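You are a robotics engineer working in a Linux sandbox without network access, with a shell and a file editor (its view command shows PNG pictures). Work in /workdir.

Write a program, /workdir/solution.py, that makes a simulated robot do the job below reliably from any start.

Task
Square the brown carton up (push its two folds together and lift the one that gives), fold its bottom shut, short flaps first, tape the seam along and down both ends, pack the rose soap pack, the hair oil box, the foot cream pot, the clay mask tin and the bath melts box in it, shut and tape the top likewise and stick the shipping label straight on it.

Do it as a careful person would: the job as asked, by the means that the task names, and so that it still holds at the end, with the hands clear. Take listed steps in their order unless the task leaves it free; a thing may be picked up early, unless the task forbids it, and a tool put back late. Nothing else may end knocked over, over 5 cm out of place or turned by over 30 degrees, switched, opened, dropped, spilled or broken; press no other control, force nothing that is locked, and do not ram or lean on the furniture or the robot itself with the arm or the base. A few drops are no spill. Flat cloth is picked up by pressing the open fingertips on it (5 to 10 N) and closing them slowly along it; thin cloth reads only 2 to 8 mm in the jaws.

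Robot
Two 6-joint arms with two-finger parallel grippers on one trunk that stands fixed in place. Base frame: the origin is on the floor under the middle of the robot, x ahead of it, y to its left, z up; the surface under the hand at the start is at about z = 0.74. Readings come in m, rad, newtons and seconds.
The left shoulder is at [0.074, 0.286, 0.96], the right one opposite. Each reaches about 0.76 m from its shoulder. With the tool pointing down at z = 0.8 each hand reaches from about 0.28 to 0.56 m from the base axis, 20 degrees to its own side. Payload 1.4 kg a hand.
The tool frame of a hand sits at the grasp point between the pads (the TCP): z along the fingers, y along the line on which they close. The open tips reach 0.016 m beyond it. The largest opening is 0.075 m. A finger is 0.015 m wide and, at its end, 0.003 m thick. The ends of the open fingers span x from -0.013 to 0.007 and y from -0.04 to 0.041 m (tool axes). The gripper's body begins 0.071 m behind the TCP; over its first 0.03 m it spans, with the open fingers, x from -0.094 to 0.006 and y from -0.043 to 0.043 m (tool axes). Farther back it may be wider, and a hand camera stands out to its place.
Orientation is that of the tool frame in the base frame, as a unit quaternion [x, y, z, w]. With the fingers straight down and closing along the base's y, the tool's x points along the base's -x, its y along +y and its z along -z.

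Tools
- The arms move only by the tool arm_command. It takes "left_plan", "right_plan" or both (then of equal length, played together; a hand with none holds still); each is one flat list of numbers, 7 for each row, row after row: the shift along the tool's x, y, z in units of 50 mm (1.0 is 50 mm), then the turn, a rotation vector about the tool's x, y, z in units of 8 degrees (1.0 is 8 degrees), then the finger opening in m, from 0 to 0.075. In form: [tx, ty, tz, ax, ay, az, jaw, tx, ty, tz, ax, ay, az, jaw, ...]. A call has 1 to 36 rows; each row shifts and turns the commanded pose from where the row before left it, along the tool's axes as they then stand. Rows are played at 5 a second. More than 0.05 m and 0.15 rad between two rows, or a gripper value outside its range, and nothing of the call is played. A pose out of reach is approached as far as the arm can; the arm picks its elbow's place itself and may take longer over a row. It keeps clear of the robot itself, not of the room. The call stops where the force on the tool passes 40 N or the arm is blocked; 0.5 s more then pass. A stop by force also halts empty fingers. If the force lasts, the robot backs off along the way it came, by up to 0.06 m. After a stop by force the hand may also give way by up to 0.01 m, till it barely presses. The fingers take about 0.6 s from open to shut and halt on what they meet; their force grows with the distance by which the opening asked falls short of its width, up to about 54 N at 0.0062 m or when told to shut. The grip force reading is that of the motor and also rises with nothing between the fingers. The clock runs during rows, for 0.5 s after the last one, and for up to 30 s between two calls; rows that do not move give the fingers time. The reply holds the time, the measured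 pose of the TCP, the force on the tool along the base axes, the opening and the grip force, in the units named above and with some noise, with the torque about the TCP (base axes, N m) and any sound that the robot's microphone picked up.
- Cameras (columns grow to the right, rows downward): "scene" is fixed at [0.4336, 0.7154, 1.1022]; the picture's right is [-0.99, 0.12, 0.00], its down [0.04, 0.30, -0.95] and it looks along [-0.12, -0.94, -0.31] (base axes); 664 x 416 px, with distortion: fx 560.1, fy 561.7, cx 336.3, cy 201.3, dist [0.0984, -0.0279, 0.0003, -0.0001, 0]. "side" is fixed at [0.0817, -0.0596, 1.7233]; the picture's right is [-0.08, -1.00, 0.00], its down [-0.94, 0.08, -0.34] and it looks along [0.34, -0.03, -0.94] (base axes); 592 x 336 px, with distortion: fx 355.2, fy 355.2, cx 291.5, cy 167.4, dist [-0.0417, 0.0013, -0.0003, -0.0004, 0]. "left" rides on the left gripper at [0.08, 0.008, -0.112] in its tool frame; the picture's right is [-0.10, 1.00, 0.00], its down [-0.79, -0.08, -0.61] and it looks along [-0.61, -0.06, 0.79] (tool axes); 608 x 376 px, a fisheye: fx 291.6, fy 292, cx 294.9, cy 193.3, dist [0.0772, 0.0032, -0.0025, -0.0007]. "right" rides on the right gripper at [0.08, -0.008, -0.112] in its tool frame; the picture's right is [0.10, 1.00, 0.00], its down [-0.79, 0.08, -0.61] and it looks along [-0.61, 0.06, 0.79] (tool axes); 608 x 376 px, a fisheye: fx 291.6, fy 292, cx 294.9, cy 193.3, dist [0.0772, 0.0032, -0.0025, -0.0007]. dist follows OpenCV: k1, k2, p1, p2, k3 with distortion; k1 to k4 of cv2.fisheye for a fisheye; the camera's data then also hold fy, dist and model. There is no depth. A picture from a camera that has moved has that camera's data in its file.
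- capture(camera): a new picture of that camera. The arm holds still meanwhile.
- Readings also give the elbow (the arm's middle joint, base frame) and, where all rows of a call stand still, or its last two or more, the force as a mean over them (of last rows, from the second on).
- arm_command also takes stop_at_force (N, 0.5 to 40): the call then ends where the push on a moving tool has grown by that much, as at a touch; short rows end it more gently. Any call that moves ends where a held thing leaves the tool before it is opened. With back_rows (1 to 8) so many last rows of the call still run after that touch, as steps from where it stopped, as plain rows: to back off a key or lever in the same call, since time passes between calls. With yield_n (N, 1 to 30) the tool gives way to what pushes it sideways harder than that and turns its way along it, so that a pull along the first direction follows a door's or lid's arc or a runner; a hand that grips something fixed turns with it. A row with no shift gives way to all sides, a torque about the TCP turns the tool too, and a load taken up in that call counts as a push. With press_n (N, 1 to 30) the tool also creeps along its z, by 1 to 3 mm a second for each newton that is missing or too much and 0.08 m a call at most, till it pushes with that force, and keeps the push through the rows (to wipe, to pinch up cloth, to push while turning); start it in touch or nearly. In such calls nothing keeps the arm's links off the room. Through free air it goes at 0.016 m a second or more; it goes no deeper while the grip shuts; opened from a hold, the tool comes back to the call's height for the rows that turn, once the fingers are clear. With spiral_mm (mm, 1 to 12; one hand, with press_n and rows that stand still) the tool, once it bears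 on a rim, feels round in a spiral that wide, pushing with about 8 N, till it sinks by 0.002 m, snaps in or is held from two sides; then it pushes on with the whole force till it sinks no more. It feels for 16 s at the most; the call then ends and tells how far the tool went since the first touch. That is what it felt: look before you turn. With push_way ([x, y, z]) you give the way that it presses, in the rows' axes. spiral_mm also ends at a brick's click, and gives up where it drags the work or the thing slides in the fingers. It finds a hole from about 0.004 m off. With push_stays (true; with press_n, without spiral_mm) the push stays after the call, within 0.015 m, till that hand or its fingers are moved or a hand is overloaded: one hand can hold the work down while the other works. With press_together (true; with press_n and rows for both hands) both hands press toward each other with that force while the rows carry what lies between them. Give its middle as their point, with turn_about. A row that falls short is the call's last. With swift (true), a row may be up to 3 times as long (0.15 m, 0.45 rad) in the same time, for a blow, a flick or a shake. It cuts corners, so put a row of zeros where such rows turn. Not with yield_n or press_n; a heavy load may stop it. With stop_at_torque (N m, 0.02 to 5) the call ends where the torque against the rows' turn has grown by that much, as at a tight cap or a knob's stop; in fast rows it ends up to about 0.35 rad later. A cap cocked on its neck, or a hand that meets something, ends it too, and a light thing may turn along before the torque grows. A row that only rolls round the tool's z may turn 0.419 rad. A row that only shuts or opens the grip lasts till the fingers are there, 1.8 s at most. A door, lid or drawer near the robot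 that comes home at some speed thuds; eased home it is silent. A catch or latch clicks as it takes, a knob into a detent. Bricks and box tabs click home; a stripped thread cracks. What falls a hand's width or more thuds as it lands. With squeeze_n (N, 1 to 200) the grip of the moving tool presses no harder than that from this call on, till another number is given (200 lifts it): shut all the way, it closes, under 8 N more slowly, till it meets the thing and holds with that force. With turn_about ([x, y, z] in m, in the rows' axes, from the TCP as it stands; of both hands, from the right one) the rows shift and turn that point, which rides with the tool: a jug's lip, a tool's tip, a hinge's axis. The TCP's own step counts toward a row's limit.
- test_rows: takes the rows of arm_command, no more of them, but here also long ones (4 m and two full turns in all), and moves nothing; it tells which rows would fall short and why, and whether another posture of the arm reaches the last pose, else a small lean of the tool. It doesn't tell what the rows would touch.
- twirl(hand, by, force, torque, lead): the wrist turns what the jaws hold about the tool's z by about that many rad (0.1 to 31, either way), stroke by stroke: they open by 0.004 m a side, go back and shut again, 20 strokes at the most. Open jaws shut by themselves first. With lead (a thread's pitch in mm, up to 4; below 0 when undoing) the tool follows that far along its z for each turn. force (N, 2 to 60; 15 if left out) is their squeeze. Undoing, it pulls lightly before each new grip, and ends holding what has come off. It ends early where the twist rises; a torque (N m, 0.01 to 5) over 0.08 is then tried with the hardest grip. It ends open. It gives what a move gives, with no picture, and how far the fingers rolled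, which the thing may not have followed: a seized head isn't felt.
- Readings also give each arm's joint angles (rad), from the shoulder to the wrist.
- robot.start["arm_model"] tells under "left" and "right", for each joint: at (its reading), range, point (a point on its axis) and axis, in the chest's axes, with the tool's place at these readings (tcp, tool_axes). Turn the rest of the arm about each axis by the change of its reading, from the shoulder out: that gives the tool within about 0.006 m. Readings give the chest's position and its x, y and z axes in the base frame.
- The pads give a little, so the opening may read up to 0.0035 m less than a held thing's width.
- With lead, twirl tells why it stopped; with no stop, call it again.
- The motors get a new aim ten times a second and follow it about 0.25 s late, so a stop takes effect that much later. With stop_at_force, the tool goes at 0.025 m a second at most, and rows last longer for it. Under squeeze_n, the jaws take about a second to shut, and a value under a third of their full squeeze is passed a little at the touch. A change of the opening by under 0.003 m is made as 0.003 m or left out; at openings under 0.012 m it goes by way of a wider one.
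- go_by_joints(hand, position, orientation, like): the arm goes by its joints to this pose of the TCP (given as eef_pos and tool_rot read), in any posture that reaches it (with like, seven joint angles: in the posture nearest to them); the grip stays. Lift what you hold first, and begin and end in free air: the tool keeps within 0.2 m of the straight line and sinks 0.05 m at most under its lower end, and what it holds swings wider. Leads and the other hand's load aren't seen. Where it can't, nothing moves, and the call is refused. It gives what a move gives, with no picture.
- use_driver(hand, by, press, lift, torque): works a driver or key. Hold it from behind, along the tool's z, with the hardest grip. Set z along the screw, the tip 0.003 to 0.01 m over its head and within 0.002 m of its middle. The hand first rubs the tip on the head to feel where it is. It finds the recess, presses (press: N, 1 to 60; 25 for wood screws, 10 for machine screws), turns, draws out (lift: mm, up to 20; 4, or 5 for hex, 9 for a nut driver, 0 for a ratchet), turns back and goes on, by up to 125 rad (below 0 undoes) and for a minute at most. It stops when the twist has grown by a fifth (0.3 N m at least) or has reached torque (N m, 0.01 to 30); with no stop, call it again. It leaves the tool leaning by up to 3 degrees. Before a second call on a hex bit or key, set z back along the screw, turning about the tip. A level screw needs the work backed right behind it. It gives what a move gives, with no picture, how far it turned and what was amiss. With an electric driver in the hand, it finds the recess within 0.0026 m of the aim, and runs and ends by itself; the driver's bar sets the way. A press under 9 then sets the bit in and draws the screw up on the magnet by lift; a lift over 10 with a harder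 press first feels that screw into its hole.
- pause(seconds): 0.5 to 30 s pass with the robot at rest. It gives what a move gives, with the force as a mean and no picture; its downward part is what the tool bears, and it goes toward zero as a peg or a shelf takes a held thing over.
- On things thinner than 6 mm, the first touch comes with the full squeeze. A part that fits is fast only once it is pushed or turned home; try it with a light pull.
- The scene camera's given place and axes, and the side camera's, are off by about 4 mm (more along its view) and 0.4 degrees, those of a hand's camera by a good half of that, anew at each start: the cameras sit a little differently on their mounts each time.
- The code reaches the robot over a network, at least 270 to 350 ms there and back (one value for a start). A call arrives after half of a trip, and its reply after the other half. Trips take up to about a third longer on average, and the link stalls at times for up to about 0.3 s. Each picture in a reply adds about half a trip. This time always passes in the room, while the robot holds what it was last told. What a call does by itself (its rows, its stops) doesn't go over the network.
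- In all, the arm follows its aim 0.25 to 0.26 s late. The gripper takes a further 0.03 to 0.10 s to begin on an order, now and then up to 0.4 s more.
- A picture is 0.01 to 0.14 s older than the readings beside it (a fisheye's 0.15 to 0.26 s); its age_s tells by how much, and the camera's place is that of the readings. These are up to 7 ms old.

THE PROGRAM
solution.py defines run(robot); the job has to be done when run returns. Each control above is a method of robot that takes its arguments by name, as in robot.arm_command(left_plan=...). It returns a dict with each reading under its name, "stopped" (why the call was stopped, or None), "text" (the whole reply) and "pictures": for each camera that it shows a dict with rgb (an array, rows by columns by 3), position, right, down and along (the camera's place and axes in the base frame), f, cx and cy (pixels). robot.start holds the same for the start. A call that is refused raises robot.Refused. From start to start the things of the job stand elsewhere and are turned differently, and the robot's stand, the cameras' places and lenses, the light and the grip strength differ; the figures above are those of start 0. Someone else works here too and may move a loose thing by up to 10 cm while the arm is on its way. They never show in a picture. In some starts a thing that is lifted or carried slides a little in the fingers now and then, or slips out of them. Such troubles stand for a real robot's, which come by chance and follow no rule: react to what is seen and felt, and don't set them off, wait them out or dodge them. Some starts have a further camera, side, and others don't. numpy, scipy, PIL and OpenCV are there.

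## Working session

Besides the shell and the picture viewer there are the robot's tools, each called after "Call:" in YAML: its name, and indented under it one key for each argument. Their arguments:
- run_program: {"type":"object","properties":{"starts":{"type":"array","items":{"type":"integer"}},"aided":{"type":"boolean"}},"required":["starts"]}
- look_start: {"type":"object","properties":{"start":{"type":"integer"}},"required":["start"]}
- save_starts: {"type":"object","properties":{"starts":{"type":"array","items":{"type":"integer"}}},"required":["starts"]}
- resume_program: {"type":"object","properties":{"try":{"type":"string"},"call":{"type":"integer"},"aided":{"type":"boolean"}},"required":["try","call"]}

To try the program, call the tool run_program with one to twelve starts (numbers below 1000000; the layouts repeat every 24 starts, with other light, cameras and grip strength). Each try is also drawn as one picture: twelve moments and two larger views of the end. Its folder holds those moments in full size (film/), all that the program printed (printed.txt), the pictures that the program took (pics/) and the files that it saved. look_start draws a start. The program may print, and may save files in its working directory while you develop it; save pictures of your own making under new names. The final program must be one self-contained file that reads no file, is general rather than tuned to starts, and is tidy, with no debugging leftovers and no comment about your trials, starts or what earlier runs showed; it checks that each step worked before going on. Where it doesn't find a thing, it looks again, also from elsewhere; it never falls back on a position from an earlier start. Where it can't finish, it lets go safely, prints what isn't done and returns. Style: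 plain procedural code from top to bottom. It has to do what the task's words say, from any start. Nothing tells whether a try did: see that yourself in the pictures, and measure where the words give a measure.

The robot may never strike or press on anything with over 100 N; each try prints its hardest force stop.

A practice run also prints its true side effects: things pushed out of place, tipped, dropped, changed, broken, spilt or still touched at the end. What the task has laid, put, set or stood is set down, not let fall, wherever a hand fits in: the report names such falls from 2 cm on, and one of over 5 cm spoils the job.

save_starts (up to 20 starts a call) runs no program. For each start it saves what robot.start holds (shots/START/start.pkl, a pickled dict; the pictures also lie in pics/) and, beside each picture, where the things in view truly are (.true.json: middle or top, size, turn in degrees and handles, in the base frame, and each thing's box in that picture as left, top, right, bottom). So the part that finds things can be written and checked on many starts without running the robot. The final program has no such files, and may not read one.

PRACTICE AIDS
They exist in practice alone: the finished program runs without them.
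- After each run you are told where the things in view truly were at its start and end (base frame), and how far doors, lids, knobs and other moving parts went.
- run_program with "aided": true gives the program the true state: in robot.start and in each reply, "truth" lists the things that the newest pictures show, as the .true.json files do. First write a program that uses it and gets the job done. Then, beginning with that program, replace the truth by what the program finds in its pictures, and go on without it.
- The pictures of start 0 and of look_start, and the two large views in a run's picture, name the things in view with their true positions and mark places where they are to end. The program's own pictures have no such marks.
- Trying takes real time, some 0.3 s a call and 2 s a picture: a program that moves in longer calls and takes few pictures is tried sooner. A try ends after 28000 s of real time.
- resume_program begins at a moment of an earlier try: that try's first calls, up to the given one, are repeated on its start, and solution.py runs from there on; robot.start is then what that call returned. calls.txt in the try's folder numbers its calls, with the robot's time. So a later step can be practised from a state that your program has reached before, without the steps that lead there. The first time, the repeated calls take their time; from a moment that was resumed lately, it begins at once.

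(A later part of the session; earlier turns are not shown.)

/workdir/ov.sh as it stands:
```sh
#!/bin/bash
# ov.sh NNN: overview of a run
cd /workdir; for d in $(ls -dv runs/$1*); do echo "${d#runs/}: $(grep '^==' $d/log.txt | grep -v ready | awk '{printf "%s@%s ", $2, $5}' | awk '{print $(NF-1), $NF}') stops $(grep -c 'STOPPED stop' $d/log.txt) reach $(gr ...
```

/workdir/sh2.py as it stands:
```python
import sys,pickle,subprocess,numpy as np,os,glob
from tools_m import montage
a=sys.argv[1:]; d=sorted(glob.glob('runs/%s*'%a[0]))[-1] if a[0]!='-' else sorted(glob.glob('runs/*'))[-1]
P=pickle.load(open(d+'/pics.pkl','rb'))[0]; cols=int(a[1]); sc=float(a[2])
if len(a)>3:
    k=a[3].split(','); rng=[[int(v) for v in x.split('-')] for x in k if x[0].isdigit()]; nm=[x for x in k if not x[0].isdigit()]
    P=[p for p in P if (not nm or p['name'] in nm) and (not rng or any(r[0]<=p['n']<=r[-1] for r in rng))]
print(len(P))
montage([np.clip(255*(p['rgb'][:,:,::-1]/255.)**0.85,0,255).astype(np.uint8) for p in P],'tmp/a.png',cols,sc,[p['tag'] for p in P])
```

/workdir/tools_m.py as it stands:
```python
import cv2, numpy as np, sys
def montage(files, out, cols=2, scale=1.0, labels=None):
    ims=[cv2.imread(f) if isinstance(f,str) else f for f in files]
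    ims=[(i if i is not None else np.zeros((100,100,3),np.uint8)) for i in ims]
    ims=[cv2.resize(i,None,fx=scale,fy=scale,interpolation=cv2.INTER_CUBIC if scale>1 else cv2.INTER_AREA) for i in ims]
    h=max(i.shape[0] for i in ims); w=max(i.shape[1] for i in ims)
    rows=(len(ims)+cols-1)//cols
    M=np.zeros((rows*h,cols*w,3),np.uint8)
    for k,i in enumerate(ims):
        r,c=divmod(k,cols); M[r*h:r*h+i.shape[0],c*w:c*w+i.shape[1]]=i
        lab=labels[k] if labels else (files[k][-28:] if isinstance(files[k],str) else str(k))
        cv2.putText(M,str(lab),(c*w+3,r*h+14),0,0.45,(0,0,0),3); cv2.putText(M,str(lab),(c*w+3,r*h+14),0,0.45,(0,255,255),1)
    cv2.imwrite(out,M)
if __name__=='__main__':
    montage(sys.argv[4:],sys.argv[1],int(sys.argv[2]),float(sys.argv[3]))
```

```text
truly, at the end (base frame, m): brown carton middle [0.478, -0.225, 0.79], turned -62.0 degrees; shipping label middle [0.379, -0.271, 0.841], turned -152.0 degrees; purple face cloth middle [0.302, 0.384, 0.768], its own corners [[0.325, 0.497, 0.743], [0.361, 0.38, 0.745], [0.268, 0.27, 0.743], [0.366, 0.402, 0.786]], 21% lying open; brown carton back top flap middle [0.377, -0.28, 0.838], turned to 90.3 degrees (shut 90.0, open 0.0); brown carton back wall middle [0.343, -0.298, 0.79], turned to 90.8 degrees (shut 90.0, open 0.0); brown carton right top flap middle [0.443, -0.322, 0.834], turned to 90.0 degrees (shut 90.0, open 0.0); brown carton left top flap middle [0.379, -0.201, 0.834], turned to 90.0 degrees (shut 90.0, open 0.0); teal tape gun middle [0.396, -0.516, 0.769], turned 17.0 degrees; brown carton front top flap middle [0.444, -0.243, 0.838], turned to 90.2 degrees (shut 90.0, open 0.0); brown carton right wall middle [0.461, -0.356, 0.79], turned to 89.2 degrees (shut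 90.0, open 0.0); brown carton back bottom flap middle [0.377, -0.28, 0.742], turned to 90.0 degrees (shut 90.0, open 0.0); brown carton left wall middle [0.361, -0.167, 0.79], turned to 89.2 degrees (shut 90.0, open 0.0); brown carton front bottom flap middle [0.444, -0.243, 0.742], turned to 90.0 degrees (shut 90.0, open 0.0); blue sleep shorts middle [0.557, 0.356, 0.772], its own corners (two of the hem, then the upper outer ends) [[0.605, 0.316, 0.741], [0.585, 0.426, 0.741], [0.608, 0.443, 0.766], [0.648, 0.313, 0.745]], the middle of its top edge [0.565, 0.441, 0.785], 19% lying open; sponge middle [0.28, -0.8, 0.856]
truly, parts that move: brown carton left bottom flap turns from 90 (shut) to 0 (open) degrees: 0 at the start, 0 to 127.9 on the way, 89.7 at the end; brown carton front bottom flap turns from 90 (shut) to 0 (open) degrees: 0 at the start, -1.4 to 90.3 on the way, 90 at the end; brown carton left wall turns from 90 (shut) to 0 (open) degrees: 2 at the start, 2 to 134.1 on the way, 89.2 at the end; brown carton back bottom flap turns from 90 (shut) to 0 (open) degrees: 0 at the start, -15.1 to 90.3 on the way, 90 at the end; brown carton back wall turns from 90 (shut) to 0 (open) degrees: 178 at the start, 45.9 to 178 on the way, 90.8 at the end; brown carton left top flap turns from 90 (shut) to 0 (open) degrees: 0 at the start, -69.3 to 119.4 on the way, 90 at the end; brown carton front top flap turns from 90 (shut) to 0 (open) degrees: 0 at the start, -34.6 to 90.3 on the way, 90.2 at the end; brown carton back top flap turns from 90 (shut) to 0 (open) degrees: 0 at the start, -15.2 to 90.3 on the way, 90.3 at the end
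The carton is packed, sealed and labelled.

start 90: the program ran to its end; ended at 1730 s after 916 calls; force stops 1, the hardest at 44 N; side effects: order gun is still touched; picture: runs/113_start90/film.png
truly, at the start (base frame, m): brown carton middle [0.425, -0.255, 0.742], turned -90.0 degrees; rose soap pack middle [0.296, 0.074, 0.754], turned -143.0 degrees; brown carton inside top [0.383, -0.255, 0.818], turned -90.0 degrees; hair oil box middle [0.414, 0.059, 0.757], turned 166.0 degrees; foot cream pot middle [0.295, -0.077, 0.759], turned -113.0 degrees; clay mask tin middle [0.42, -0.024, 0.754], turned -159.0 degrees; bath melts box middle [0.614, -0.164, 0.758], turned 165.0 degrees; shipping label middle [0.54, 0.015, 0.815], turned -90.0 degrees; purple face cloth middle [0.352, 0.284, 0.768], its own corners [[0.375, 0.397, 0.743], [0.411, 0.28, 0.745], [0.318, 0.17, 0.743], [0.416, 0.302, 0.786]], 21% lying open; brown carton left bottom flap middle [0.343, -0.225, 0.748], turned to 0.0 degrees (shut 90.0, open 0.0); brown carton front bottom flap middle [0.339, -0.255, 0.742], turned to 0.0 degrees (shut 90.0, open 0.0); brown carton left wall middle [0.425, -0.225, 0.748], turned to 2.0 degrees (shut 90.0, open 0.0); brown carton back bottom flap middle [0.339, -0.405, 0.751], turned to 0.0 degrees (shut 90.0, open 0.0); brown carton right bottom flap middle [0.343, -0.435, 0.744], turned to -0.0 degrees (shut 90.0, open 0.0); brown carton back wall middle [0.425, -0.405, 0.751], turned to 178.0 degrees (shut 90.0, open 0.0); brown carton left top flap middle [0.507, -0.225, 0.748], turned to 0.0 degrees (shut 90.0, open 0.0)
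truly, at the end (base frame, m): brown carton middle [0.536, -0.167, 0.79], turned -78.0 degrees; shipping label middle [0.54, 0.015, 0.815], turned -90.0 degrees; teal tape gun middle [0.424, 0.022, 0.934], turned -79.0 degrees; brown carton left top flap middle [0.447, -0.116, 0.834], turned to 90.0 degrees (shut 90.0, open 0.0); brown carton front top flap middle [0.498, -0.175, 0.838], turned to 90.2 degrees (shut 90.0, open 0.0); label feeder middle [0.566, 0.015, 0.777], turned -90.0 degrees; brown carton left wall middle [0.439, -0.079, 0.79], turned to 89.4 degrees (shut 90.0, open 0.0); brown carton back top flap middle [0.423, -0.192, 0.838], turned to 90.3 degrees (shut 90.0, open 0.0); brown carton left bottom flap middle [0.447, -0.116, 0.745], turned to 89.7 degrees (shut 90.0, open 0.0); brown carton right top flap middle [0.474, -0.251, 0.834], turned to 90.0 degrees (shut 90.0, open 0.0); brown carton back wall middle [0.385, -0.2, 0.79], turned to 90.6 degrees (shut 90.0, open 0.0); purple face cloth middle [0.352, 0.284, 0.768], its own corners [[0.375, 0.397, 0.743], [0.411, 0.28, 0.745], [0.318, 0.17, 0.743], [0.416, 0.302, 0.786]], 21% lying open; blue sleep shorts middle [0.607, 0.256, 0.772], its own corners (two of the hem, then the upper outer ends) [[0.655, 0.216, 0.741], [0.635, 0.326, 0.741], [0.658, 0.343, 0.766], [0.698, 0.213, 0.745]], the middle of its top edge [0.615, 0.341, 0.785], 19% lying open; brown carton right wall middle [0.482, -0.288, 0.79], turned to 89.4 degrees (shut 90.0, open 0.0); leaflet middle [0.769, -0.32, 0.873], turned -90.0 degrees
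truly, parts that move: brown carton left bottom flap turns from 90 (shut) to 0 (open) degrees: 0 at the start, -0.8 to 132.4 on the way, 89.7 at the end; brown carton front bottom flap turns from 90 (shut) to 0 (open) degrees: 0 at the start, -4.3 to 90.3 on the way, 90 at the end; brown carton left wall turns from 90 (shut) to 0 (open) degrees: 2 at the start, 2 to 103.9 on the way, 89.4 at the end; brown carton back bottom flap turns from 90 (shut) to 0 (open) degrees: 0 at the start, -14.7 to 90.3 on the way, 90 at the end; brown carton right bottom flap turns from 90 (shut) to 0 (open) degrees: -0 at the start, -0 to 127.7 on the way, 89.7 at the end; brown carton back wall turns from 90 (shut) to 0 (open) degrees: 178 at the start, 46.8 to 178 on the way, 90.6 at the end; brown carton left top flap turns from 90 (shut) to 0 (open) degrees: 0 at the start, -72.3 to 124 on the way, 90 at the end; brown carton right wall turns from 90 (shut) to 0 (open) degrees: 2 at the start, 2 to 133.2 on the way, 89.4 at the end
Trouble: a place is out of reach of the left arm.
Trouble: the left arm is held up on its way.
Trouble: no free way for the right arm.
Trouble: no free way for the right arm.
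Trouble: no free way for the right arm.
Trouble: no free way for the right arm.
Trouble: no free way for the right arm.
Trouble: no free way for the right arm.
Trouble: no free way for the right arm.
Trouble: no free way for the right arm.
Trouble: no free way for the right arm.
Trouble: no free way for the right arm.
Not done: tape the top, stick the label on, put the tape gun back, draw the hands back.
```

```bash
cd /workdir; ./ov.sh 113 | grep -v "no free way"; echo; grep -v "^travel\|roll \|calibrate\|held \|choose" runs/113_start95/log.txt | cut -c1-170 | awk "/^== 1 /{p=1} p" | head -40
```

```text
113_start74: 17@965 18@967 stops 0 reach 3
113_start75: 17@879 18@881 stops 1 reach 0
    after 10: TROUBLE [540] the clay mask tin has been moved to a tight place
113_start76: 17@946 18@948 stops 1 reach 0
113_start77: 17@866 18@868 stops 0 reach 0
    after 11: TROUBLE [567] the bath melts box has been moved to a tight place
113_start78: 9@540 10@572 stops 4 reach 4
    after 10: TROUBLE [586] a thing has slipped from the fingers
    after 10: TROUBLE [599] the clay mask tin has been moved to a tight place
    after 10: TROUBLE [615] a thing has slipped from the fingers
    after 10: TROUBLE [628] the clay mask tin has been moved to a tight place
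    after 10: TROUBLE [654] the clay mask tin is not seen
    after 10: TROUBLE [701] a thing has slipped from the fingers
113_start83: 17@897 18@899 stops 1 reach 0
    after 8: TROUBLE [476] the hair oil box has been moved to a tight place
113_start85: 17@898 18@900 stops 0 reach 0
113_start86: 17@873 18@875 stops 1 reach 0
113_start89: 17@978 18@980 stops 2 reach 0
    after 7: TROUBLE [482] a thing has slipped from the fingers
    after 9: TROUBLE [601] a thing has slipped from the fingers
113_start90: end15@755 end15@904 stops 2 reach 24
    after end15: TROUBLE [822] a place is out of reach of the left arm
    after end15: TROUBLE [916] the left arm is held up on its way
113_start93: 17@962 18@964 stops 3 reach 0
    after 7: TROUBLE [446] a thing has slipped from the fingers
    after 7: TROUBLE [463] the rose soap pack has been moved to a tight place
    after 8: TROUBLE [540] the hair oil box has been moved to a tight place
    after 9: TROUBLE [606] a thing has slipped from the fingers
113_start95: crack2@107 2@132 stops 0 reach 0
    after 2: TROUBLE [154] the carton has not stood up
    after 2: TROUBLE [171] the carton is not seen
    after 2: TROUBLE [185] the carton is not seen
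    after 2: TROUBLE [199] the carton is not seen
    after 2: TROUBLE [213] the carton is not seen
    after 2: TROUBLE [227] the carton is not seen

== 1 at call 77 t=233 bring the goods within reach
   seen [   0.521   -0.243 -106.056] 0.82 err 0 1 yaw -0.1 sh 2
   [89] STOPPED touch
   13 N gap 4.6
   16 N gap 9.1
   19 N gap 23.8
   seen [   0.522   -0.235 -106.831   18.315] 0.71 err 0 2 yaw -0.8 sh 16
== crack2 at call 107 t=282 
   seen [   0.521   -0.236 -106.407   18.501] 0.68 err -1 1 yaw -0.4 sh 16
   [116] STOPPED touch
[121] 99 t=307 | l 568 -123 752 F 0 3 2 w0.0 | r 470 -321 896 F -4 -5 7 w0.0
[122] pressed t=309 | l 568 -123 752 F 0 3 3 w0.0 | r 471 -317 895 F 3 -1 15 w0.0
[123] left off t=312 | l 582 -81 872 F 0 0 -2 w0.0 | r 471 -316 894 F 0 0 14 w0.0
[125] deep t=320 | l 242 419 1031 F 3 0 1 w0.0 | r 494 -235 849 F -5 -4 1 w0.0
   seen [   0.527   -0.23  -106.476   91.703] 0.72 err -1 1 yaw 0.5 sh 92
== 2 at call 132 t=346 square the carton up
   seen [   0.528   -0.227 -106.552   92.701] 0.78 err 0 4 yaw 0.4 sh 92
[142] pinch t=374 | l 453 -156 922 F 0 -1 0 w3.3 | r 241 -421 1032 F 1 0 0 w0.0
   UNREACHABLE left [39. 61. 14. 52. 66. -7.] -0.05
part 1
[143] hanging t=380 | l 521 -122 1019 F 4 -3 -1 w3.3 | r 241 -421 1032 F 0 -1 0 w0.0
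[145] down t=383 | l 508 -147 976 F 4 -2 10 w3.3 | r 241 -421 1032 F 0 0 1 w0.0
   seen [  0.463  -0.224 -55.236  92.751   6.522  -3.978  -6.928   0.022] 0.27 err 4 3 yaw -1.2 sh 89 bB=5
   searched [  0.463  -0.224 -55.236  92.751   6.522  -3.978  -6.928   0.022] 0.27 err 4 3 yaw -1.2 sh 89 bB=5
   seen [  0.459  -0.223 -56.181  90.481   8.272  -8.644  -8.226   3.424] 0.28 err -1 4 yaw -2.2 sh 89 bB=5
   searched [  0.459  -0.223 -56.181  90.481   8.272  -8.644  -8.226   3.424] 0.28 err -1 4 yaw -2.2 sh 89 bB=5
   seen [  0.46   -0.223 -56.043  91.387   7.881  -5.864  -7.343   3.246] 0.27 err 0 2 yaw -3.0 sh 89 bB=5
   searched [  0.453  -0.225 -55.801  87.303  10.021 -10.169  -5.366  10.73 ] 0.28 err -7 0 yaw -2.8 sh 89 bB=5
TROUBLE [154] the carton has not stood up
   seen [   0.561   -0.23  -111.129   92.354] 0.13 err 182 -42 yaw -60.1 sh 87
   searched [   0.412   -0.154 -139.697   90.468] 0.30 err 33 34 yaw -88.7 sh 87
   seen [   0.551   -0.236 -104.156   87.181] 0.10 err 187 -11 yaw -62.2 sh 72
   searched [   0.445   -0.246 -131.788   81.204] 0.17 err 81 -21 yaw -89.8 sh 72
   seen [   0.513   -0.237 -114.455   96.371] 0.08 err 149 -12 yaw -72.5 sh 72
   searched [   0.458   -0.246 -137.205   84.046] 0.18 err 94 -21 yaw 84.8 sh 72
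TROUBLE [171] the carton is not seen
   seen [   0.512   -0.229 -109.713   96.485] 0.12 err 148 -4 yaw -67.7 sh 72
   searched [   0.409   -0.21  -133.603   94.98 ] 0.26 err 45 15 yaw 88.4 sh 72
   seen [   0.502   -0.229 -111.921   96.128] 0.09 err 124 -12 yaw -60.9 sh 72
   searched [   0.434   -0.233 -131.037   87.863] 0.16 err 56 -16 yaw -80.0 sh 72
```

```bash
cd /workdir; grep -v "^travel\|roll \|calibrate\|held \|choose" runs/113_start78/log.txt | cut -c1-170 | awk "/^== 10 /{p=1} p"; echo; grep -v "calibrate\|choose" runs/113_start90/log.txt | cut -c1-190 | awk "/^== 13 /{p=1} p" | grep -v "roll" | head -60
```

```text
== 10 at call 572 t=1108 pack the foot cream pot
pack clay mask tin [0 8] 0.017 ('shift_good', 'left', array([ 0.394,  0.014, 30.   ]))
   seen clay mask tin [ 0.543  0.064 -0.   ] edges 0.65 err 0 1 yaw -20.0
TROUBLE [586] a thing has slipped from the fingers
   seen [  0.451  -0.25  -60.039  90.013  -1.829 -36.842 -17.68  -40.798] 0.77 err 0 -1 yaw -0.0 sh 89 bT=-4 lT=-39 rT=-35
pack clay mask tin [0 8] 0.017 ('shift_good', 'left', array([  0.394,   0.014, 240.   ]))
   seen clay mask tin [ 0.545  0.064 -0.2  ] edges 0.14 err -35 -30 yaw -31.2
   seen clay mask tin [ 0.557  0.07  -0.2  ] edges 0.17 err -23 -24 yaw -31.2
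   seen clay mask tin [0.581 0.094 0.   ] 0.45 err 1 0 yaw -31.0
   seen clay mask tin [0.581 0.094 0.   ] 0.45 err 1 0 yaw -31.0
   seen clay mask tin [ 0.544  0.059 -0.2  ] edges 0.18 err -36 -35 yaw -31.2
   seen clay mask tin [ 0.543  0.056 -0.2  ] edges 0.21 err -37 -38 yaw -31.2
   seen clay mask tin [0.583 0.095 0.   ] 0.66 err 3 1 yaw -31.0
TROUBLE [599] the clay mask tin has been moved to a tight place
   seen [  0.451  -0.25  -59.977  90.057  -1.062 -37.29  -17.679 -40.411] 0.76 err 0 -1 yaw 0.0 sh 89 bT=-4 lT=-39 rT=-35
pack clay mask tin [0 8] 0.007 ('shift_good', 'left', array([  0.394,   0.014, 330.   ]))
   seen clay mask tin [ 0.578  0.093 -0.2  ] edges 0.68 err -2 -1 yaw -31.2
TROUBLE [615] a thing has slipped from the fingers
   seen [  0.451  -0.251 -60.091  89.909  -1.68  -36.377 -17.466 -40.631] 0.76 err 1 -1 yaw -0.1 sh 89 bT=-4 lT=-39 rT=-35
pack clay mask tin [0 8] 0.008 ('shift_good', 'left', array([  0.394,   0.014, 330.   ]))
   seen clay mask tin [ 0.569  0.081 -0.105] edges 0.26 err 0 -44 yaw -19.1
   seen clay mask tin [ 0.554  0.09  -0.105] edges 0.25 err -15 -35 yaw -19.1
   seen clay mask tin [ 0.58   0.128 -0.   ] 0.30 err 11 3 yaw -19.0
   seen clay mask tin [ 0.584  0.143 -0.   ] 0.33 err 15 18 yaw -19.0
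   seen clay mask tin [ 0.576  0.09  -0.105] edges 0.25 err 7 -35 yaw -19.1
   seen clay mask tin [ 0.555  0.095 -0.105] edges 0.26 err -14 -30 yaw -19.1
   seen clay mask tin [0.584 0.122 0.   ] 0.45 err 15 -3 yaw -19.0
   seen clay mask tin [0.584 0.122 0.   ] 0.46 err 15 -3 yaw -19.0
TROUBLE [628] the clay mask tin has been moved to a tight place
   seen [  0.451  -0.251 -60.046  89.856  -1.746 -36.528 -17.69  -40.706] 0.77 err 1 -1 yaw -0.0 sh 89 bT=-4 lT=-39 rT=-35
pack clay mask tin [0 8] 0.006 ('drag_good', 'left', array([ 0.584,  0.032, -0.105]))
   seen clay mask tin [ 0.577  0.12  -0.105] edges 0.39 err 8 -5 yaw -19.1
   seen clay mask tin [ 0.574  0.111 -0.105] edges 0.48 err 5 -14 yaw -19.1
   seen clay mask tin [0.572 0.116 0.   ] 0.42 err 3 -9 yaw -19.0
   seen clay mask tin [ 0.57   0.121 -0.   ] 0.41 err 1 -4 yaw -19.0
   seen clay mask tin [ 0.579  0.121 -0.105] edges 0.38 err 10 -4 yaw -19.1
   seen clay mask tin [ 0.586  0.12  -0.105] edges 0.41 err 17 -5 yaw -19.1
   seen clay mask tin [0.571 0.123 0.   ] 0.37 err 2 -2 yaw -19.0
   seen clay mask tin [ 0.581  0.122 -0.   ] 0.42 err 12 -3 yaw -19.0
   seen clay mask tin [ 0.579  0.121 -0.105] edges 0.39 err 10 -4 yaw -19.1
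   seen clay mask tin [ 0.579  0.121 -0.105] edges 0.40 err 10 -4 yaw -19.1
   seen clay mask tin [0.571 0.122 0.   ] 0.34 err 2 -3 yaw -19.0
   seen clay mask tin [ 0.582  0.131 -0.   ] 0.34 err 13 6 yaw -19.0
   seen clay mask tin [ 0.579  0.121 -0.105] edges 0.38 err 10 -4 yaw -19.1
   seen clay mask tin [ 0.579  0.121 -0.105] edges 0.39 err 10 -4 yaw -19.1
   seen clay mask tin [ 0.573  0.121 -0.   ] 0.34 err 4 -4 yaw -19.0
   seen clay mask tin [ 0.574  0.123 -0.   ] 0.35 err 5 -2 yaw -19.0
TROUBLE [654] the clay mask tin is not seen
   seen [  0.451  -0.251 -60.054  89.845  -1.045 -36.325 -17.661 -40.753] 0.74 err 1 -1 yaw -0.1 sh 89 bT=-4 lT=-39 rT=-35
pack clay mask tin [0 8] 0.006 ('drag_good', 'left', array([ 0.584,  0.032, -0.105]))
   seen clay mask tin [ 0.578  0.122 -0.105] edges 0.40 err 9 -3 yaw -19.1
   seen clay mask tin [ 0.574  0.111 -0.105] edges 0.44 err 5 -14 yaw -19.1
   seen clay mask tin [ 0.572  0.119 -0.   ] 0.38 err 3 -6 yaw -19.0
   seen clay mask tin [ 0.57   0.123 -0.   ] 0.42 err 1 -2 yaw -19.0
   seen clay mask tin [ 0.582  0.121 -0.105] edges 0.40 err 13 -4 yaw -19.1
   seen clay mask tin [ 0.583  0.12  -0.105] edges 0.41 err 14 -5 yaw -19.1
   seen clay mask tin [0.581 0.121 0.   ] 0.41 err 12 -4 yaw -19.0
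   seen clay mask tin [0.581 0.121 0.   ] 0.42 err 12 -4 yaw -19.0
   seen clay mask tin [ 0.581  0.12  -0.105] edges 0.42 err 12 -5 yaw -19.1
   seen clay mask tin [ 0.581  0.12  -0.105] edges 0.44 err 12 -5 yaw -19.1
   seen clay mask tin [0.581 0.121 0.   ] 0.42 err 12 -4 yaw -19.0
   seen clay mask tin [ 0.58   0.128 -0.   ] 0.39 err 11 3 yaw -19.0
   seen clay mask tin [ 0.581  0.121 -0.105] edges 0.42 err 12 -4 yaw -19.1
   seen clay mask tin [ 0.581  0.121 -0.105] edges 0.42 err 12 -4 yaw -19.1
   seen clay mask tin [ 0.573  0.121 -0.   ] 0.37 err 4 -4 yaw -19.0
   seen clay mask tin [ 0.581  0.128 -0.   ] 0.40 err 12 3 yaw -19.0
[683] dragged t=1411 | l 586 74 775 F -4 2 2 w0.0 | r 242 -420 1031 F 0 0 0 w57.0
   seen clay mask tin [ 0.571  0.041 -0.105] edges 0.61 err 2 1 yaw -25.1
pack clay mask tin [0 8] 0.015 ('shift_good', 'left', array([ 0.394, -0.008,  0.   ]))
   seen clay mask tin [ 0.566  0.041 -0.105] edges 0.47 err -3 1 yaw -25.1
   seen clay mask tin [ 0.566  0.041 -0.105] edges 0.50 err -3 1 yaw -25.1
TROUBLE [701] a thing has slipped from the fingers

== 13 at call 633 t=1241 fold the short top flaps
travel left 3 corners 12 rows
   seen [  0.44   -0.257 -63.568  91.646  -0.875  78.639 -17.541  73.675] 0.79 err -1 -6 yaw -0.6 sh 89 bT=-4 fT=-16 lT=74 rT=75
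travel right 2 corners 15 rows
[648] chord t=1270 | l 474 -136 884 F 2 -1 0 w2.6 | r 412 -212 853 F -5 2 3 w0.0
   seen [  0.439  -0.254 -62.546  90.098  -1.83   93.002  89.802  86.932] 0.83 err 1 -4 yaw -0.5 sh 89 bT=-4
travel left 3 corners 13 rows
   seen [  0.438  -0.256 -62.997  91.236  -3.97   92.712  91.758  90.301] 0.75 err 0 -6 yaw -1.0 sh 89 bT=-4
   seen [  0.441  -0.25  -63.347  91.204  50.968  92.537  53.48   86.168] 0.74 err 2 0 yaw -0.3 sh 89 bT=51 fT=52 lT=87 rT=87
== 14 at call 683 t=1325 fold the long top flaps
travel left 4 corners 15 rows
[687] astride t=1340 | l 400 -165 842 F 0 0 18 w69.7 | r 417 -289 956 F 2 0 0 w0.0
   seen [  0.441  -0.249 -63.374  91.204  89.308  92.668  90.652  85.649] 0.80 err 1 1 yaw -0.4 sh 89 fT=88
travel right 2 corners 10 rows
   seen gun [ 0.609 -0.639 16.212] edges 0.62 err 150 -11 yaw -0.8
travel right 2 corners 10 rows
   seen gun [ 0.608 -0.635 16.627] edges 0.69 err 149 -7 yaw -0.4
== ready15 at call 706 t=1366 
travel right 3 corners 30 rows
   seen gun [ 0.611 -0.609 18.819] edges 0.72 err 150 -5 yaw -0.2
travel right 3 corners 29 rows
   in hand [ 0.002 -0.     0.    -0.362  0.057  1.186] 0.63
   strain 0.104
   wall is off by 2.7
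[743] half t=1426 | l 397 -159 834 F 0 0 24 w69.7 | r 448 -257 1050 F 3 0 3 w21.8
holder [(0.01, 33, array([ -0.085,   1.3  ,   1.   , -50.   ])), (0.013, 24, array([ -0.085,   1.3  ,   0.6  , -25.   ])), (-0.017, 15, array([-0.02,  1.3 ,  0.6 ,  0.  ]))]
travel left 2 corners 27 rows
== end15 at call 755 t=1453 
travel left 2 corners 25 rows
   held 6 [2. 2. 0.] [ 3. -0.  6.]
   held 12 [2. 2. 1.] [-6.  4. 12.]
   held 18 [2. 3. 0.] [-4.  4. 18.]
   held 24 [4. 4. 2.] [-3.  2. 24.]
   held 24 [3. 3. 2.] [-3.  2. 24.]
   CLOSE arms -0.001
   [768] right hand out of reach, approached as far as the arm can: row 1 (row 1: the arm would meet the other arm; short by 0.006 m and 0.035 rad)
   [770] right hand out of reach, approached as far as the arm can: row 1 (row 1: the arm would meet the other arm; short by 0.017 m and 0.017 rad)
   CLOSE arms -0.001
   [772] right hand out of reach, approached as far as the arm can: row 1 (row 1: the arm would meet the other arm; short by 0.006 m and 0.035 rad)
   [774] right hand out of reach, approached as far as the arm can: row 1 (row 1: the arm would meet the other arm; short by 0.01 m and 0.035 rad)
   [776] right hand out of reach, approached as far as the arm can: row 1 (row 1: the arm would meet the other arm; short by 0.017 m and 0.017 rad)
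   CLOSE arms -0.001
   [778] right hand out of reach, approached as far as the arm can: row 1 (row 1: the arm would meet the other arm; short by 0.006 m and 0.035 rad)
   [780] right hand out of reach, approached as far as the arm can: row 1 (row 1: the arm would meet the other arm; short by 0.013 m and 0.035 rad)
   CLOSE arms 0.004
   [782] right hand out of reach, approached as far as the arm can: row 1 (row 1: the arm would meet the other arm; short by 0.005 m and 0.035 rad)
   [784] right hand out of reach, approached as far as the arm can: row 1 (row 1: the arm would meet the other arm; short by 0.008 m and 0.035 rad)
   [786] right hand out of reach, approached as far as the arm can: row 1 (row 1: the arm would meet the other arm; short by 0.011 m and 0.035 rad)
   [788] right hand out of reach, approached as far as the arm can: row 1 (row 1: the arm would meet the other arm; short by 0.016 m and 0.07 rad)
   CLOSE arms 0.004
   [790] right hand out of reach, approached as far as the arm can: row 1 (row 1: the arm would meet the other arm; short by 0.006 m and 0.035 rad)
   [792] right hand out of reach, approached as far as the arm can: row 1 (row 1: the arm would meet the other arm; short by 0.01 m and 0.052 rad)
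   [794] right hand out of reach, approached as far as the arm can: row 1 (row 1: the arm would meet the other arm; short by 0.014 m and 0.07 rad)
   CLOSE arms 0.004
   [796] right hand out of reach, approached as far as the arm can: row 1 (row 1: the arm would meet the other arm; short by 0.006 m and 0.035 rad)
   [798] right hand out of reach, approached as far as the arm can: row 1 (row 1: the arm would meet the other arm; short by 0.009 m and 0.07 rad)
   [800] right hand out of reach, approached as far as the arm can: row 1 (row 1: the arm would meet the other arm; short by 0.013 m and 0.105 rad)
   wall is off by 23.1
   wall is off by 51.0
   UNREACHABLE left [38. 83. 13. 43. 40.  9.] -0.44
```

```bash
cd /workdir; wc -l src/*.py; cat src/p9z_job.py; cat src/p9b_stand.py
```

```text
    85 src/dev.py
   231 src/p1_base.py
   134 src/p2_world.py
   329 src/p3_motion.py
    85 src/p4_vision.py
   199 src/p5_fit.py
   156 src/p6_things.py
   150 src/p7_survey.py
   174 src/p8_track.py
   171 src/p9a_square.py
    88 src/p9b_stand.py
   258 src/p9c_shut.py
   339 src/p9d_tape.py
    34 src/p9e_turn.py
   414 src/p9f_pack.py
    88 src/p9g_label.py
    84 src/p9z_job.py
  3019 total
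# ---------------------------------------------------------------------- the job

def note_loss():
    """What was held lies under the hand now."""
    name, hand, hold = S["load"]
    T = pose(hand) @ inverse(hold)
    remember(name, np.r_[T[:2, 3], heading(T)])
    S["load"], S["lost"] = None, name


def clear_hands():
    """Put back what is held, let go of everything and draw both hands back."""
    if holds_gun():
        put_gun_down(S["places"]["gun"])
    elif S["load"]:
        lay_good(*S["load"], S["places"][S["load"][0]])
    for hand in HANDS:
        carry(hand)
        if hand not in free_hands() or width(hand) > S["jaw"][hand] + 0.0012:
            grip(hand, min(OPEN, width(hand) + 0.01))
            with contextlib.suppress(Failed):
                slide(hand, -0.06 * S["aim"][hand][:3, 2])
    for hand in HANDS:
        park(hand)


def look_carton_over():
    """See what form the carton has now."""
    if S["taped"]:
        see_shut()
    elif S["shape"] is standing:
        see_carton(scan=[(k, range(-45, 92, 8)) for k in range(4, 8)])
    elif S["shape"] is lying:
        see_carton(scan=[(3, range(2, 112, 5))])


def attempt(step, *what):
    """Do a step, and after a mishap clear the hands, look and do it again. Tells whether it is done."""
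    for again in range(6):
        try:
            if step is not clear_hands:
                if again:
                    clear_hands()
                    look_carton_over()
                bring_back()
            step(*what)
            return True
        except (Failed, S["robot"].Refused) as trouble:
            print("Trouble: %s." % trouble)
            #D log("TROUBLE [%d]" % D["n"], trouble); tru()
            if isinstance(trouble, Slipped):
                note_loss()
    return False


JOB = [("find the things", survey),
       ("bring the goods within reach", gather_goods),
       ("square the carton up", square_up),
       ("fold the short bottom flaps", fold_first_short_flaps),
       ("fold the long bottom flaps", fold_long_flaps),
       ("tape the bottom", tape_seam),
       ("turn the carton over", tip_over),
       ("open its top", open_for_packing),
       *[("pack the " + name, pack_good, name) for name in GOODS],
       ("fold the short top flaps", fold_short_flaps),
       ("fold the long top flaps", fold_long_flaps),
       ("tape the top", tape_seam),
       ("stick the label on", stick_label),
       ("put the tape gun back", put_gun_back),
       ("draw the hands back", clear_hands)]


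def run(robot):
    #D robot = Proxy(robot)
    begin(robot)
    for k, (_, step, *what) in enumerate(JOB):
        if not attempt(step, *what):
            attempt(clear_hands)
            print("Not done: %s." % ", ".join(words for words, *_ in JOB[k:]))
            return
        #D mark("%d" % k, JOB[k][0])
    print("The carton is packed, sealed and labelled.")


# ------------------------------------------------------- standing the carton up

def flap_grip(hinge, yaw, rise, slant=35, s=-0.04, reach=0.053, back=0.0):
    """The left hand, from the left, on a long flap that rises by some degrees from pointing at the robot."""
    u, v, _ = turn(Z, yaw).T
    along = sin(rise) * Z - cos(rise) * v
    z = cos(slant) * u - sin(slant) * along
    return frame(hinge + s * u + reach * along - back * z, pointing(z, -along))


def work_place(best_x, elbow_room=0.0):
    """A free place for the standing carton, near to where both hands reach it best."""
    places = grid(np.arange(0.36, 0.5, 0.01), np.arange(-0.24 if elbow_room else -0.22, -0.08, 0.01),
                  [-66, -62, -58, -54, -50])
    places = places[places[:, 0] - 0.32 * cos(places[:, 2]) > 0.185]
    floor = grid(np.linspace(-0.11, 0.11, 9), np.linspace(-0.08, 0.08, 7), [TABLE + 0.02], [0])
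    balls = put(flat(*places.T), floor)
    crowding = np.maximum(0.025 - block_gap(balls, all_but("carton")), 0)
    overhang = np.maximum(S["edge"] - balls[..., 0].min(1) - 0.02, 0)
    cramped = np.maximum(-0.04 - apply(inverse(flat(*places.T)), arm_base("left"))[:, 1], 0)
    cost = (((places - [best_x, -0.17, -58]) / [0.04, 0.08, 8]) ** 2).sum(1)
    cost += (crowding / 0.008) ** 2 + (overhang / 0.008) ** 2 + (cramped / 0.02) ** 2
    goods = [b for name in GOODS for b in S["things"].get(name, [])]
    cost += (np.maximum(elbow_room - block_gap(balls, goods), 0) / 0.025) ** 2
    return places[np.argmin(cost)]


def astray():
    return np.linalg.norm((S["places"]["carton"][:3] - S["work place"]) * [1, 1, 0.004]) > 0.04


def stand_up(x, y, yaw):
    """Take the lying carton by its upper flap, let it hang from that and set it down."""
    S["work place"], how = np.array([x, y, yaw]), []

    def grip_at(rise, slant, drop=0.0, back=0.0):
        shear = S["places"]["carton"][3]
        height = 0.005 + 0.15 * sin(shear) - drop * 0.053 * sin(rise)
        return flap_grip(at(0.15 * cos(shear), -HALF_HEIGHT, height), S["places"]["carton"][2],
                         rise, slant, back=back)

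    def gripping(*way):
        return [grip_at(*way, 1, 0.09), grip_at(*way, 1), grip_at(*way)]

    def hovers():
        how[:] = choose("left", gripping, grid([25, 32, 40], [35, 28, 42]), 0.07, ("carton",), 0.012)[0]
        return {"left": grip_at(*how, 1, 0.09)}

    park("right")
    approach(hovers, 0.07)
    rise, slant = how
    go("left", grip_at(*how, 1))
    for opening, drop in ((0.04, 0.5), (0.012, 0)):
        S["jaw"]["left"] = opening
        move(left=grip_at(*how, drop), step=0.006)
    grip("left", 0.0)
    #D show("pinch"); tru()
    *_, first, shear = before = S["places"]["carton"]
    start = at(0.15 * cos(shear), -HALF_HEIGHT, 0.005 + 0.15 * sin(shear))
    end = apply(flat(x, y, yaw, TABLE), [0.075 * cos(shear), HALF_WIDTH + BOARD / 2, hinge_height()])

    def lift(part):
        high = (1 - part) * at(0.15 * cos(shear), 0, hinge_height() + 0.074) + part * (end + 0.074 * Z)
        return [flap_grip(start + (high - start) * k + 0.02 * sin(180 * k) * Z,
                          first + (yaw - first) * part * k, rise + (110 - rise) * k, slant)
                for k in np.linspace(0.125, 1, 8)]

    part = next((part for part in (0, 0.35, 0.7)
                 if joints_for("left", np.array(lift(part)))[1].min() > 0.08), 1)
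    move(left=lift(part), step=0.02)
    #D log("part", part); show("hanging"); tru()
    move(left=flap_grip(end + 0.06 * Z, yaw, 110, slant), step=0.02)
    move(left=[flap_grip(end + 0.03 * Z, yaw, 103, slant), flap_grip(end + 0.01 * Z, yaw, 95, slant),
               flap_grip(end, yaw, 90, slant)], step=0.012)
    #D show("down"); tru()
    expect(standing, x, y, yaw, shear, 0, 0, 0, 0)
    try:
        see_carton("left")
    except Failed:
        expect(lying, *before)
        raise Failed("the carton has not stood up") from None


def let_flap_go():
    grip("left", 0.03)
    slide("left", -0.09 * S["aim"]["left"][:3, 2])
```

```bash
cd /workdir; cat src/p8_track.py; python3 sh2.py 113_start95 3 0.7 scene,side,146-154
```

```text
# ---------------------------------------------------------- keeping track of things
# The carton's frame lies on the table under it: s (axis u) runs along it to the
# right, and t (axis v) across it, away from the robot.

def axes():
    R = turn(Z, S["places"]["carton"][2])
    return R[:, 0], R[:, 1]


def at(s, t, z):
    return apply(flat(*S["places"]["carton"][:3], TABLE), [s, t, z])


def lying(x, y, yaw, shear):
    return moved(lying_frame(x, y, yaw, shear), carton_blocks(shear, lower=S["lower"]))


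def hinge_height():
    """How high the upper rim of the standing carton is over the table."""
    return 2 * HALF_HEIGHT + (BOARD / 2 if S["lower"][0] else FLAP)


def standing(x, y, yaw, shear, *upper):
    T = flat(x, y, yaw, TABLE + hinge_height() - HALF_HEIGHT)
    return moved(T, carton_blocks(shear, upper, S["lower"]))


def expect(shape, *values):
    """Note the form that the carton has, or should have by now."""
    S["shape"], S["places"]["carton"] = shape, np.array(values, float)
    S["things"]["carton"] = shape(*values)


def all_but(*names):
    return [b for name, some in S["things"].items() if name not in names for b in some]


def look_at(hand, target, away=0.2):
    """Bring a hand's camera to where it has a good view of a point."""
    out = unit((target - arm_base(hand)) * [1, 1, 0])

    def viewing(more, swing, lean):
        way = turn(Z, swing * SIDE[hand]) @ out
        z = sin(lean) * way - cos(lean) * Z
        return [frame(target - (away + more) * z, pointing(z, -way))]

    how, room = choose(hand, viewing, grid([0, 0.06, 0.12], [0, -25, 25, 50], [35, 20, 50, 5]), enough=0.02)
    if room > 0.006:
        travel(hand, viewing(*how)[0], exact=False)


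def free_hands():
    """The hands that hold nothing and are clear of the carton."""
    return [hand for hand in HANDS if S["held"][hand] is None
            and block_gap(arm_balls(hand, joints(hand)), S["things"].get("carton", [])) > 0.012]


def other_views(target, away, hands=HANDS):
    """Pictures of a place from elsewhere, by hands that are free. They go back afterwards."""
    pics = []
    for hand in hands:
        before = S["aim"][hand]
        if hand in free_hands():
            with contextlib.suppress(Failed):
                look_at(hand, target, away)
                pics.append(snap(hand))
            travel(hand, before, exact=False)
    return pics


def snaps(*hands):
    return [snap(name) for name in (*fixed_cameras(), *hands)]


def support(pics, blocks, cover):
    """The share of a shape's edges that the pictures show."""
    weights = [each[-1] for each in sightings(pics, blocks, cover, 2)]
    return sum(w.sum() for w in weights) / (sum(len(w) for w in weights) + 10)


def fit_carton(pics, first, scan):
    values, spread, cover = first, [0.015, 0.015, 5, 6, 8, 8, 8, 8][:len(first)], all_but("carton")
    for _ in range(2 if scan else 1):
        for k, choices in scan:
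            tries = [np.where(np.arange(len(values)) == k, choice, values) for choice in (values[k], *choices)]
            values = max(tries, key=lambda v: support(pics, S["shape"](*v), cover) - 0.0005 * abs(v[k] - first[k]))
        values, share, _ = fit(pics, S["shape"], values, spread, cover, (18, 12, 8, 5, 3, 2.5))
    return values, share


def search_carton(pics, values, span, swing):
    """Guesses at where the carton has got to, by its colour."""
    x, y, yaw, *form = values
    inside = filling(S["shape"](0, 0, 0, *form), 3)
    low, high = inside.min(0), inside.max(0)
    around = ring(*(low + high)[:2] / 2, TABLE, *(high - low)[:2] * 0.65 + 0.02, 16)
    near = np.arange(-span, span + 0.01, 0.03)
    found = search(pics, [(inside, CARD, 0.85), (around, WOOD, 0.15)],
                   grid(x + near, y + near, yaw + np.arange(-swing, swing + 1, 10)), (0.03, 0.03, 10), 2)
    return [np.r_[place + [0, 0, more], form] for place, _ in found for more in (0, -12, 12)]


def see_carton(*hands, scan=()):
    """Find the carton anew, scanning some values (index, choices). Tells whether it has moved."""
    before = S["places"]["carton"]
    pics = snaps(*hands)
    for attempt, needed in enumerate((0.47, 0.44, 0.4)):
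        if attempt:
            pics += other_views(at(0, 0, 0.08), 0.18 + 0.07 * attempt)
        values, share = fit_carton(pics, before, scan)
        #D log("   seen", values, "%.2f" % share, compare(values))
        if share < 0.5:
            guesses = search_carton(pics, before, 0.12 + 0.03 * attempt, 30 + 30 * attempt)
            fits = sorted((fit_carton(pics, guess, ()) for guess in guesses), key=lambda each: -each[1])
            values, share = max([(values, share)] + [fit_carton(pics, v, scan) for v, _ in fits[:2]],
                                key=lambda each: each[1])
            #D log("   searched", values, "%.2f" % share, compare(values))
        if share > needed:
            expect(S["shape"], *values)
            return np.linalg.norm((values - before)[:3] * [1, 1, 0.003]) > 0.015
    raise Failed("the carton is not seen")


def sight_of(name, pics, attempt):
    """Where pictures show a thing: near its old place by its edges, or else by its colours too."""
    x, y, yaw = before = S["places"][name]
    is_round = name in GOODS and GOODS[name][1]
    for offs in (np.zeros((1, 3)), ring(0, 0, 0, 0.013, 0.013, 6)):
        place, share, _ = max((fit(pics, look_of(name)[0], before + off, (0.015, 0.015, 0.01 if is_round else 15),
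                                   all_but(name), (12, 8, 5, 3, 2.5)) for off in offs), key=lambda each: each[1])
        #D log("   seen", name, place, "edges %.2f" % share, compare_thing(name, place))
        if share > (0.48 if is_round else 0.62):
            return place
    for span, count, needed in ((0.021, 1, 0.5), (0.14 + 0.07 * attempt, 3 + attempt, 0.5 - 0.05 * attempt)):
        place, quality = locate(name, pics, (x - span, x + span), (y - span, y + span), count)
        #D log("   seen", name, place, "%.2f" % quality, compare_thing(name, place))
        if quality > needed:
            if name in GOODS:
                place[2] = yaw + wrap(place[2] - yaw, 180) * (not is_round)
            return place
    return None


def see_thing(name, *hands):
    """Find a thing on the table anew. Tells whether it has moved."""
    before = S["places"][name]
    pics = snaps(*hands)
    for attempt in range(4):
        if attempt:
            aside = 0.06 * (attempt - 1) * turn(Z, 150 * attempt)[0]
            pics += other_views(np.r_[before[:2], TABLE] + aside, 0.24)
        place = sight_of(name, pics, attempt)
        if place is not None:
            remember(name, place)
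            distance = np.linalg.norm((place - before)[:2])
            if S["lost"] == name:
                S["lost"] = None
            elif name == "gun" and distance > 0.025 and "gun's own place" in S:
                S["gun's own place"] = S["gun's own place"] + place - before
            return distance > 0.015
    raise Failed("the %s is not seen" % name)


def approach(hovers, opening, name="carton"):
    """Bring hands to the poses that hovers() gives, anew if the thing turns out to have moved."""
    for _ in range(4):
        poses = hovers()
        for hand in sorted(poses, key=lambda hand: -ease(hand, poses[hand], opening, [name])):
            travel(hand, poses[hand], opening, exact=False)
        if not (see_carton(*poses) if name == "carton" else see_thing(name, *poses)):
            return
    raise Failed("the %s does not stay in its place" % name)


2
```

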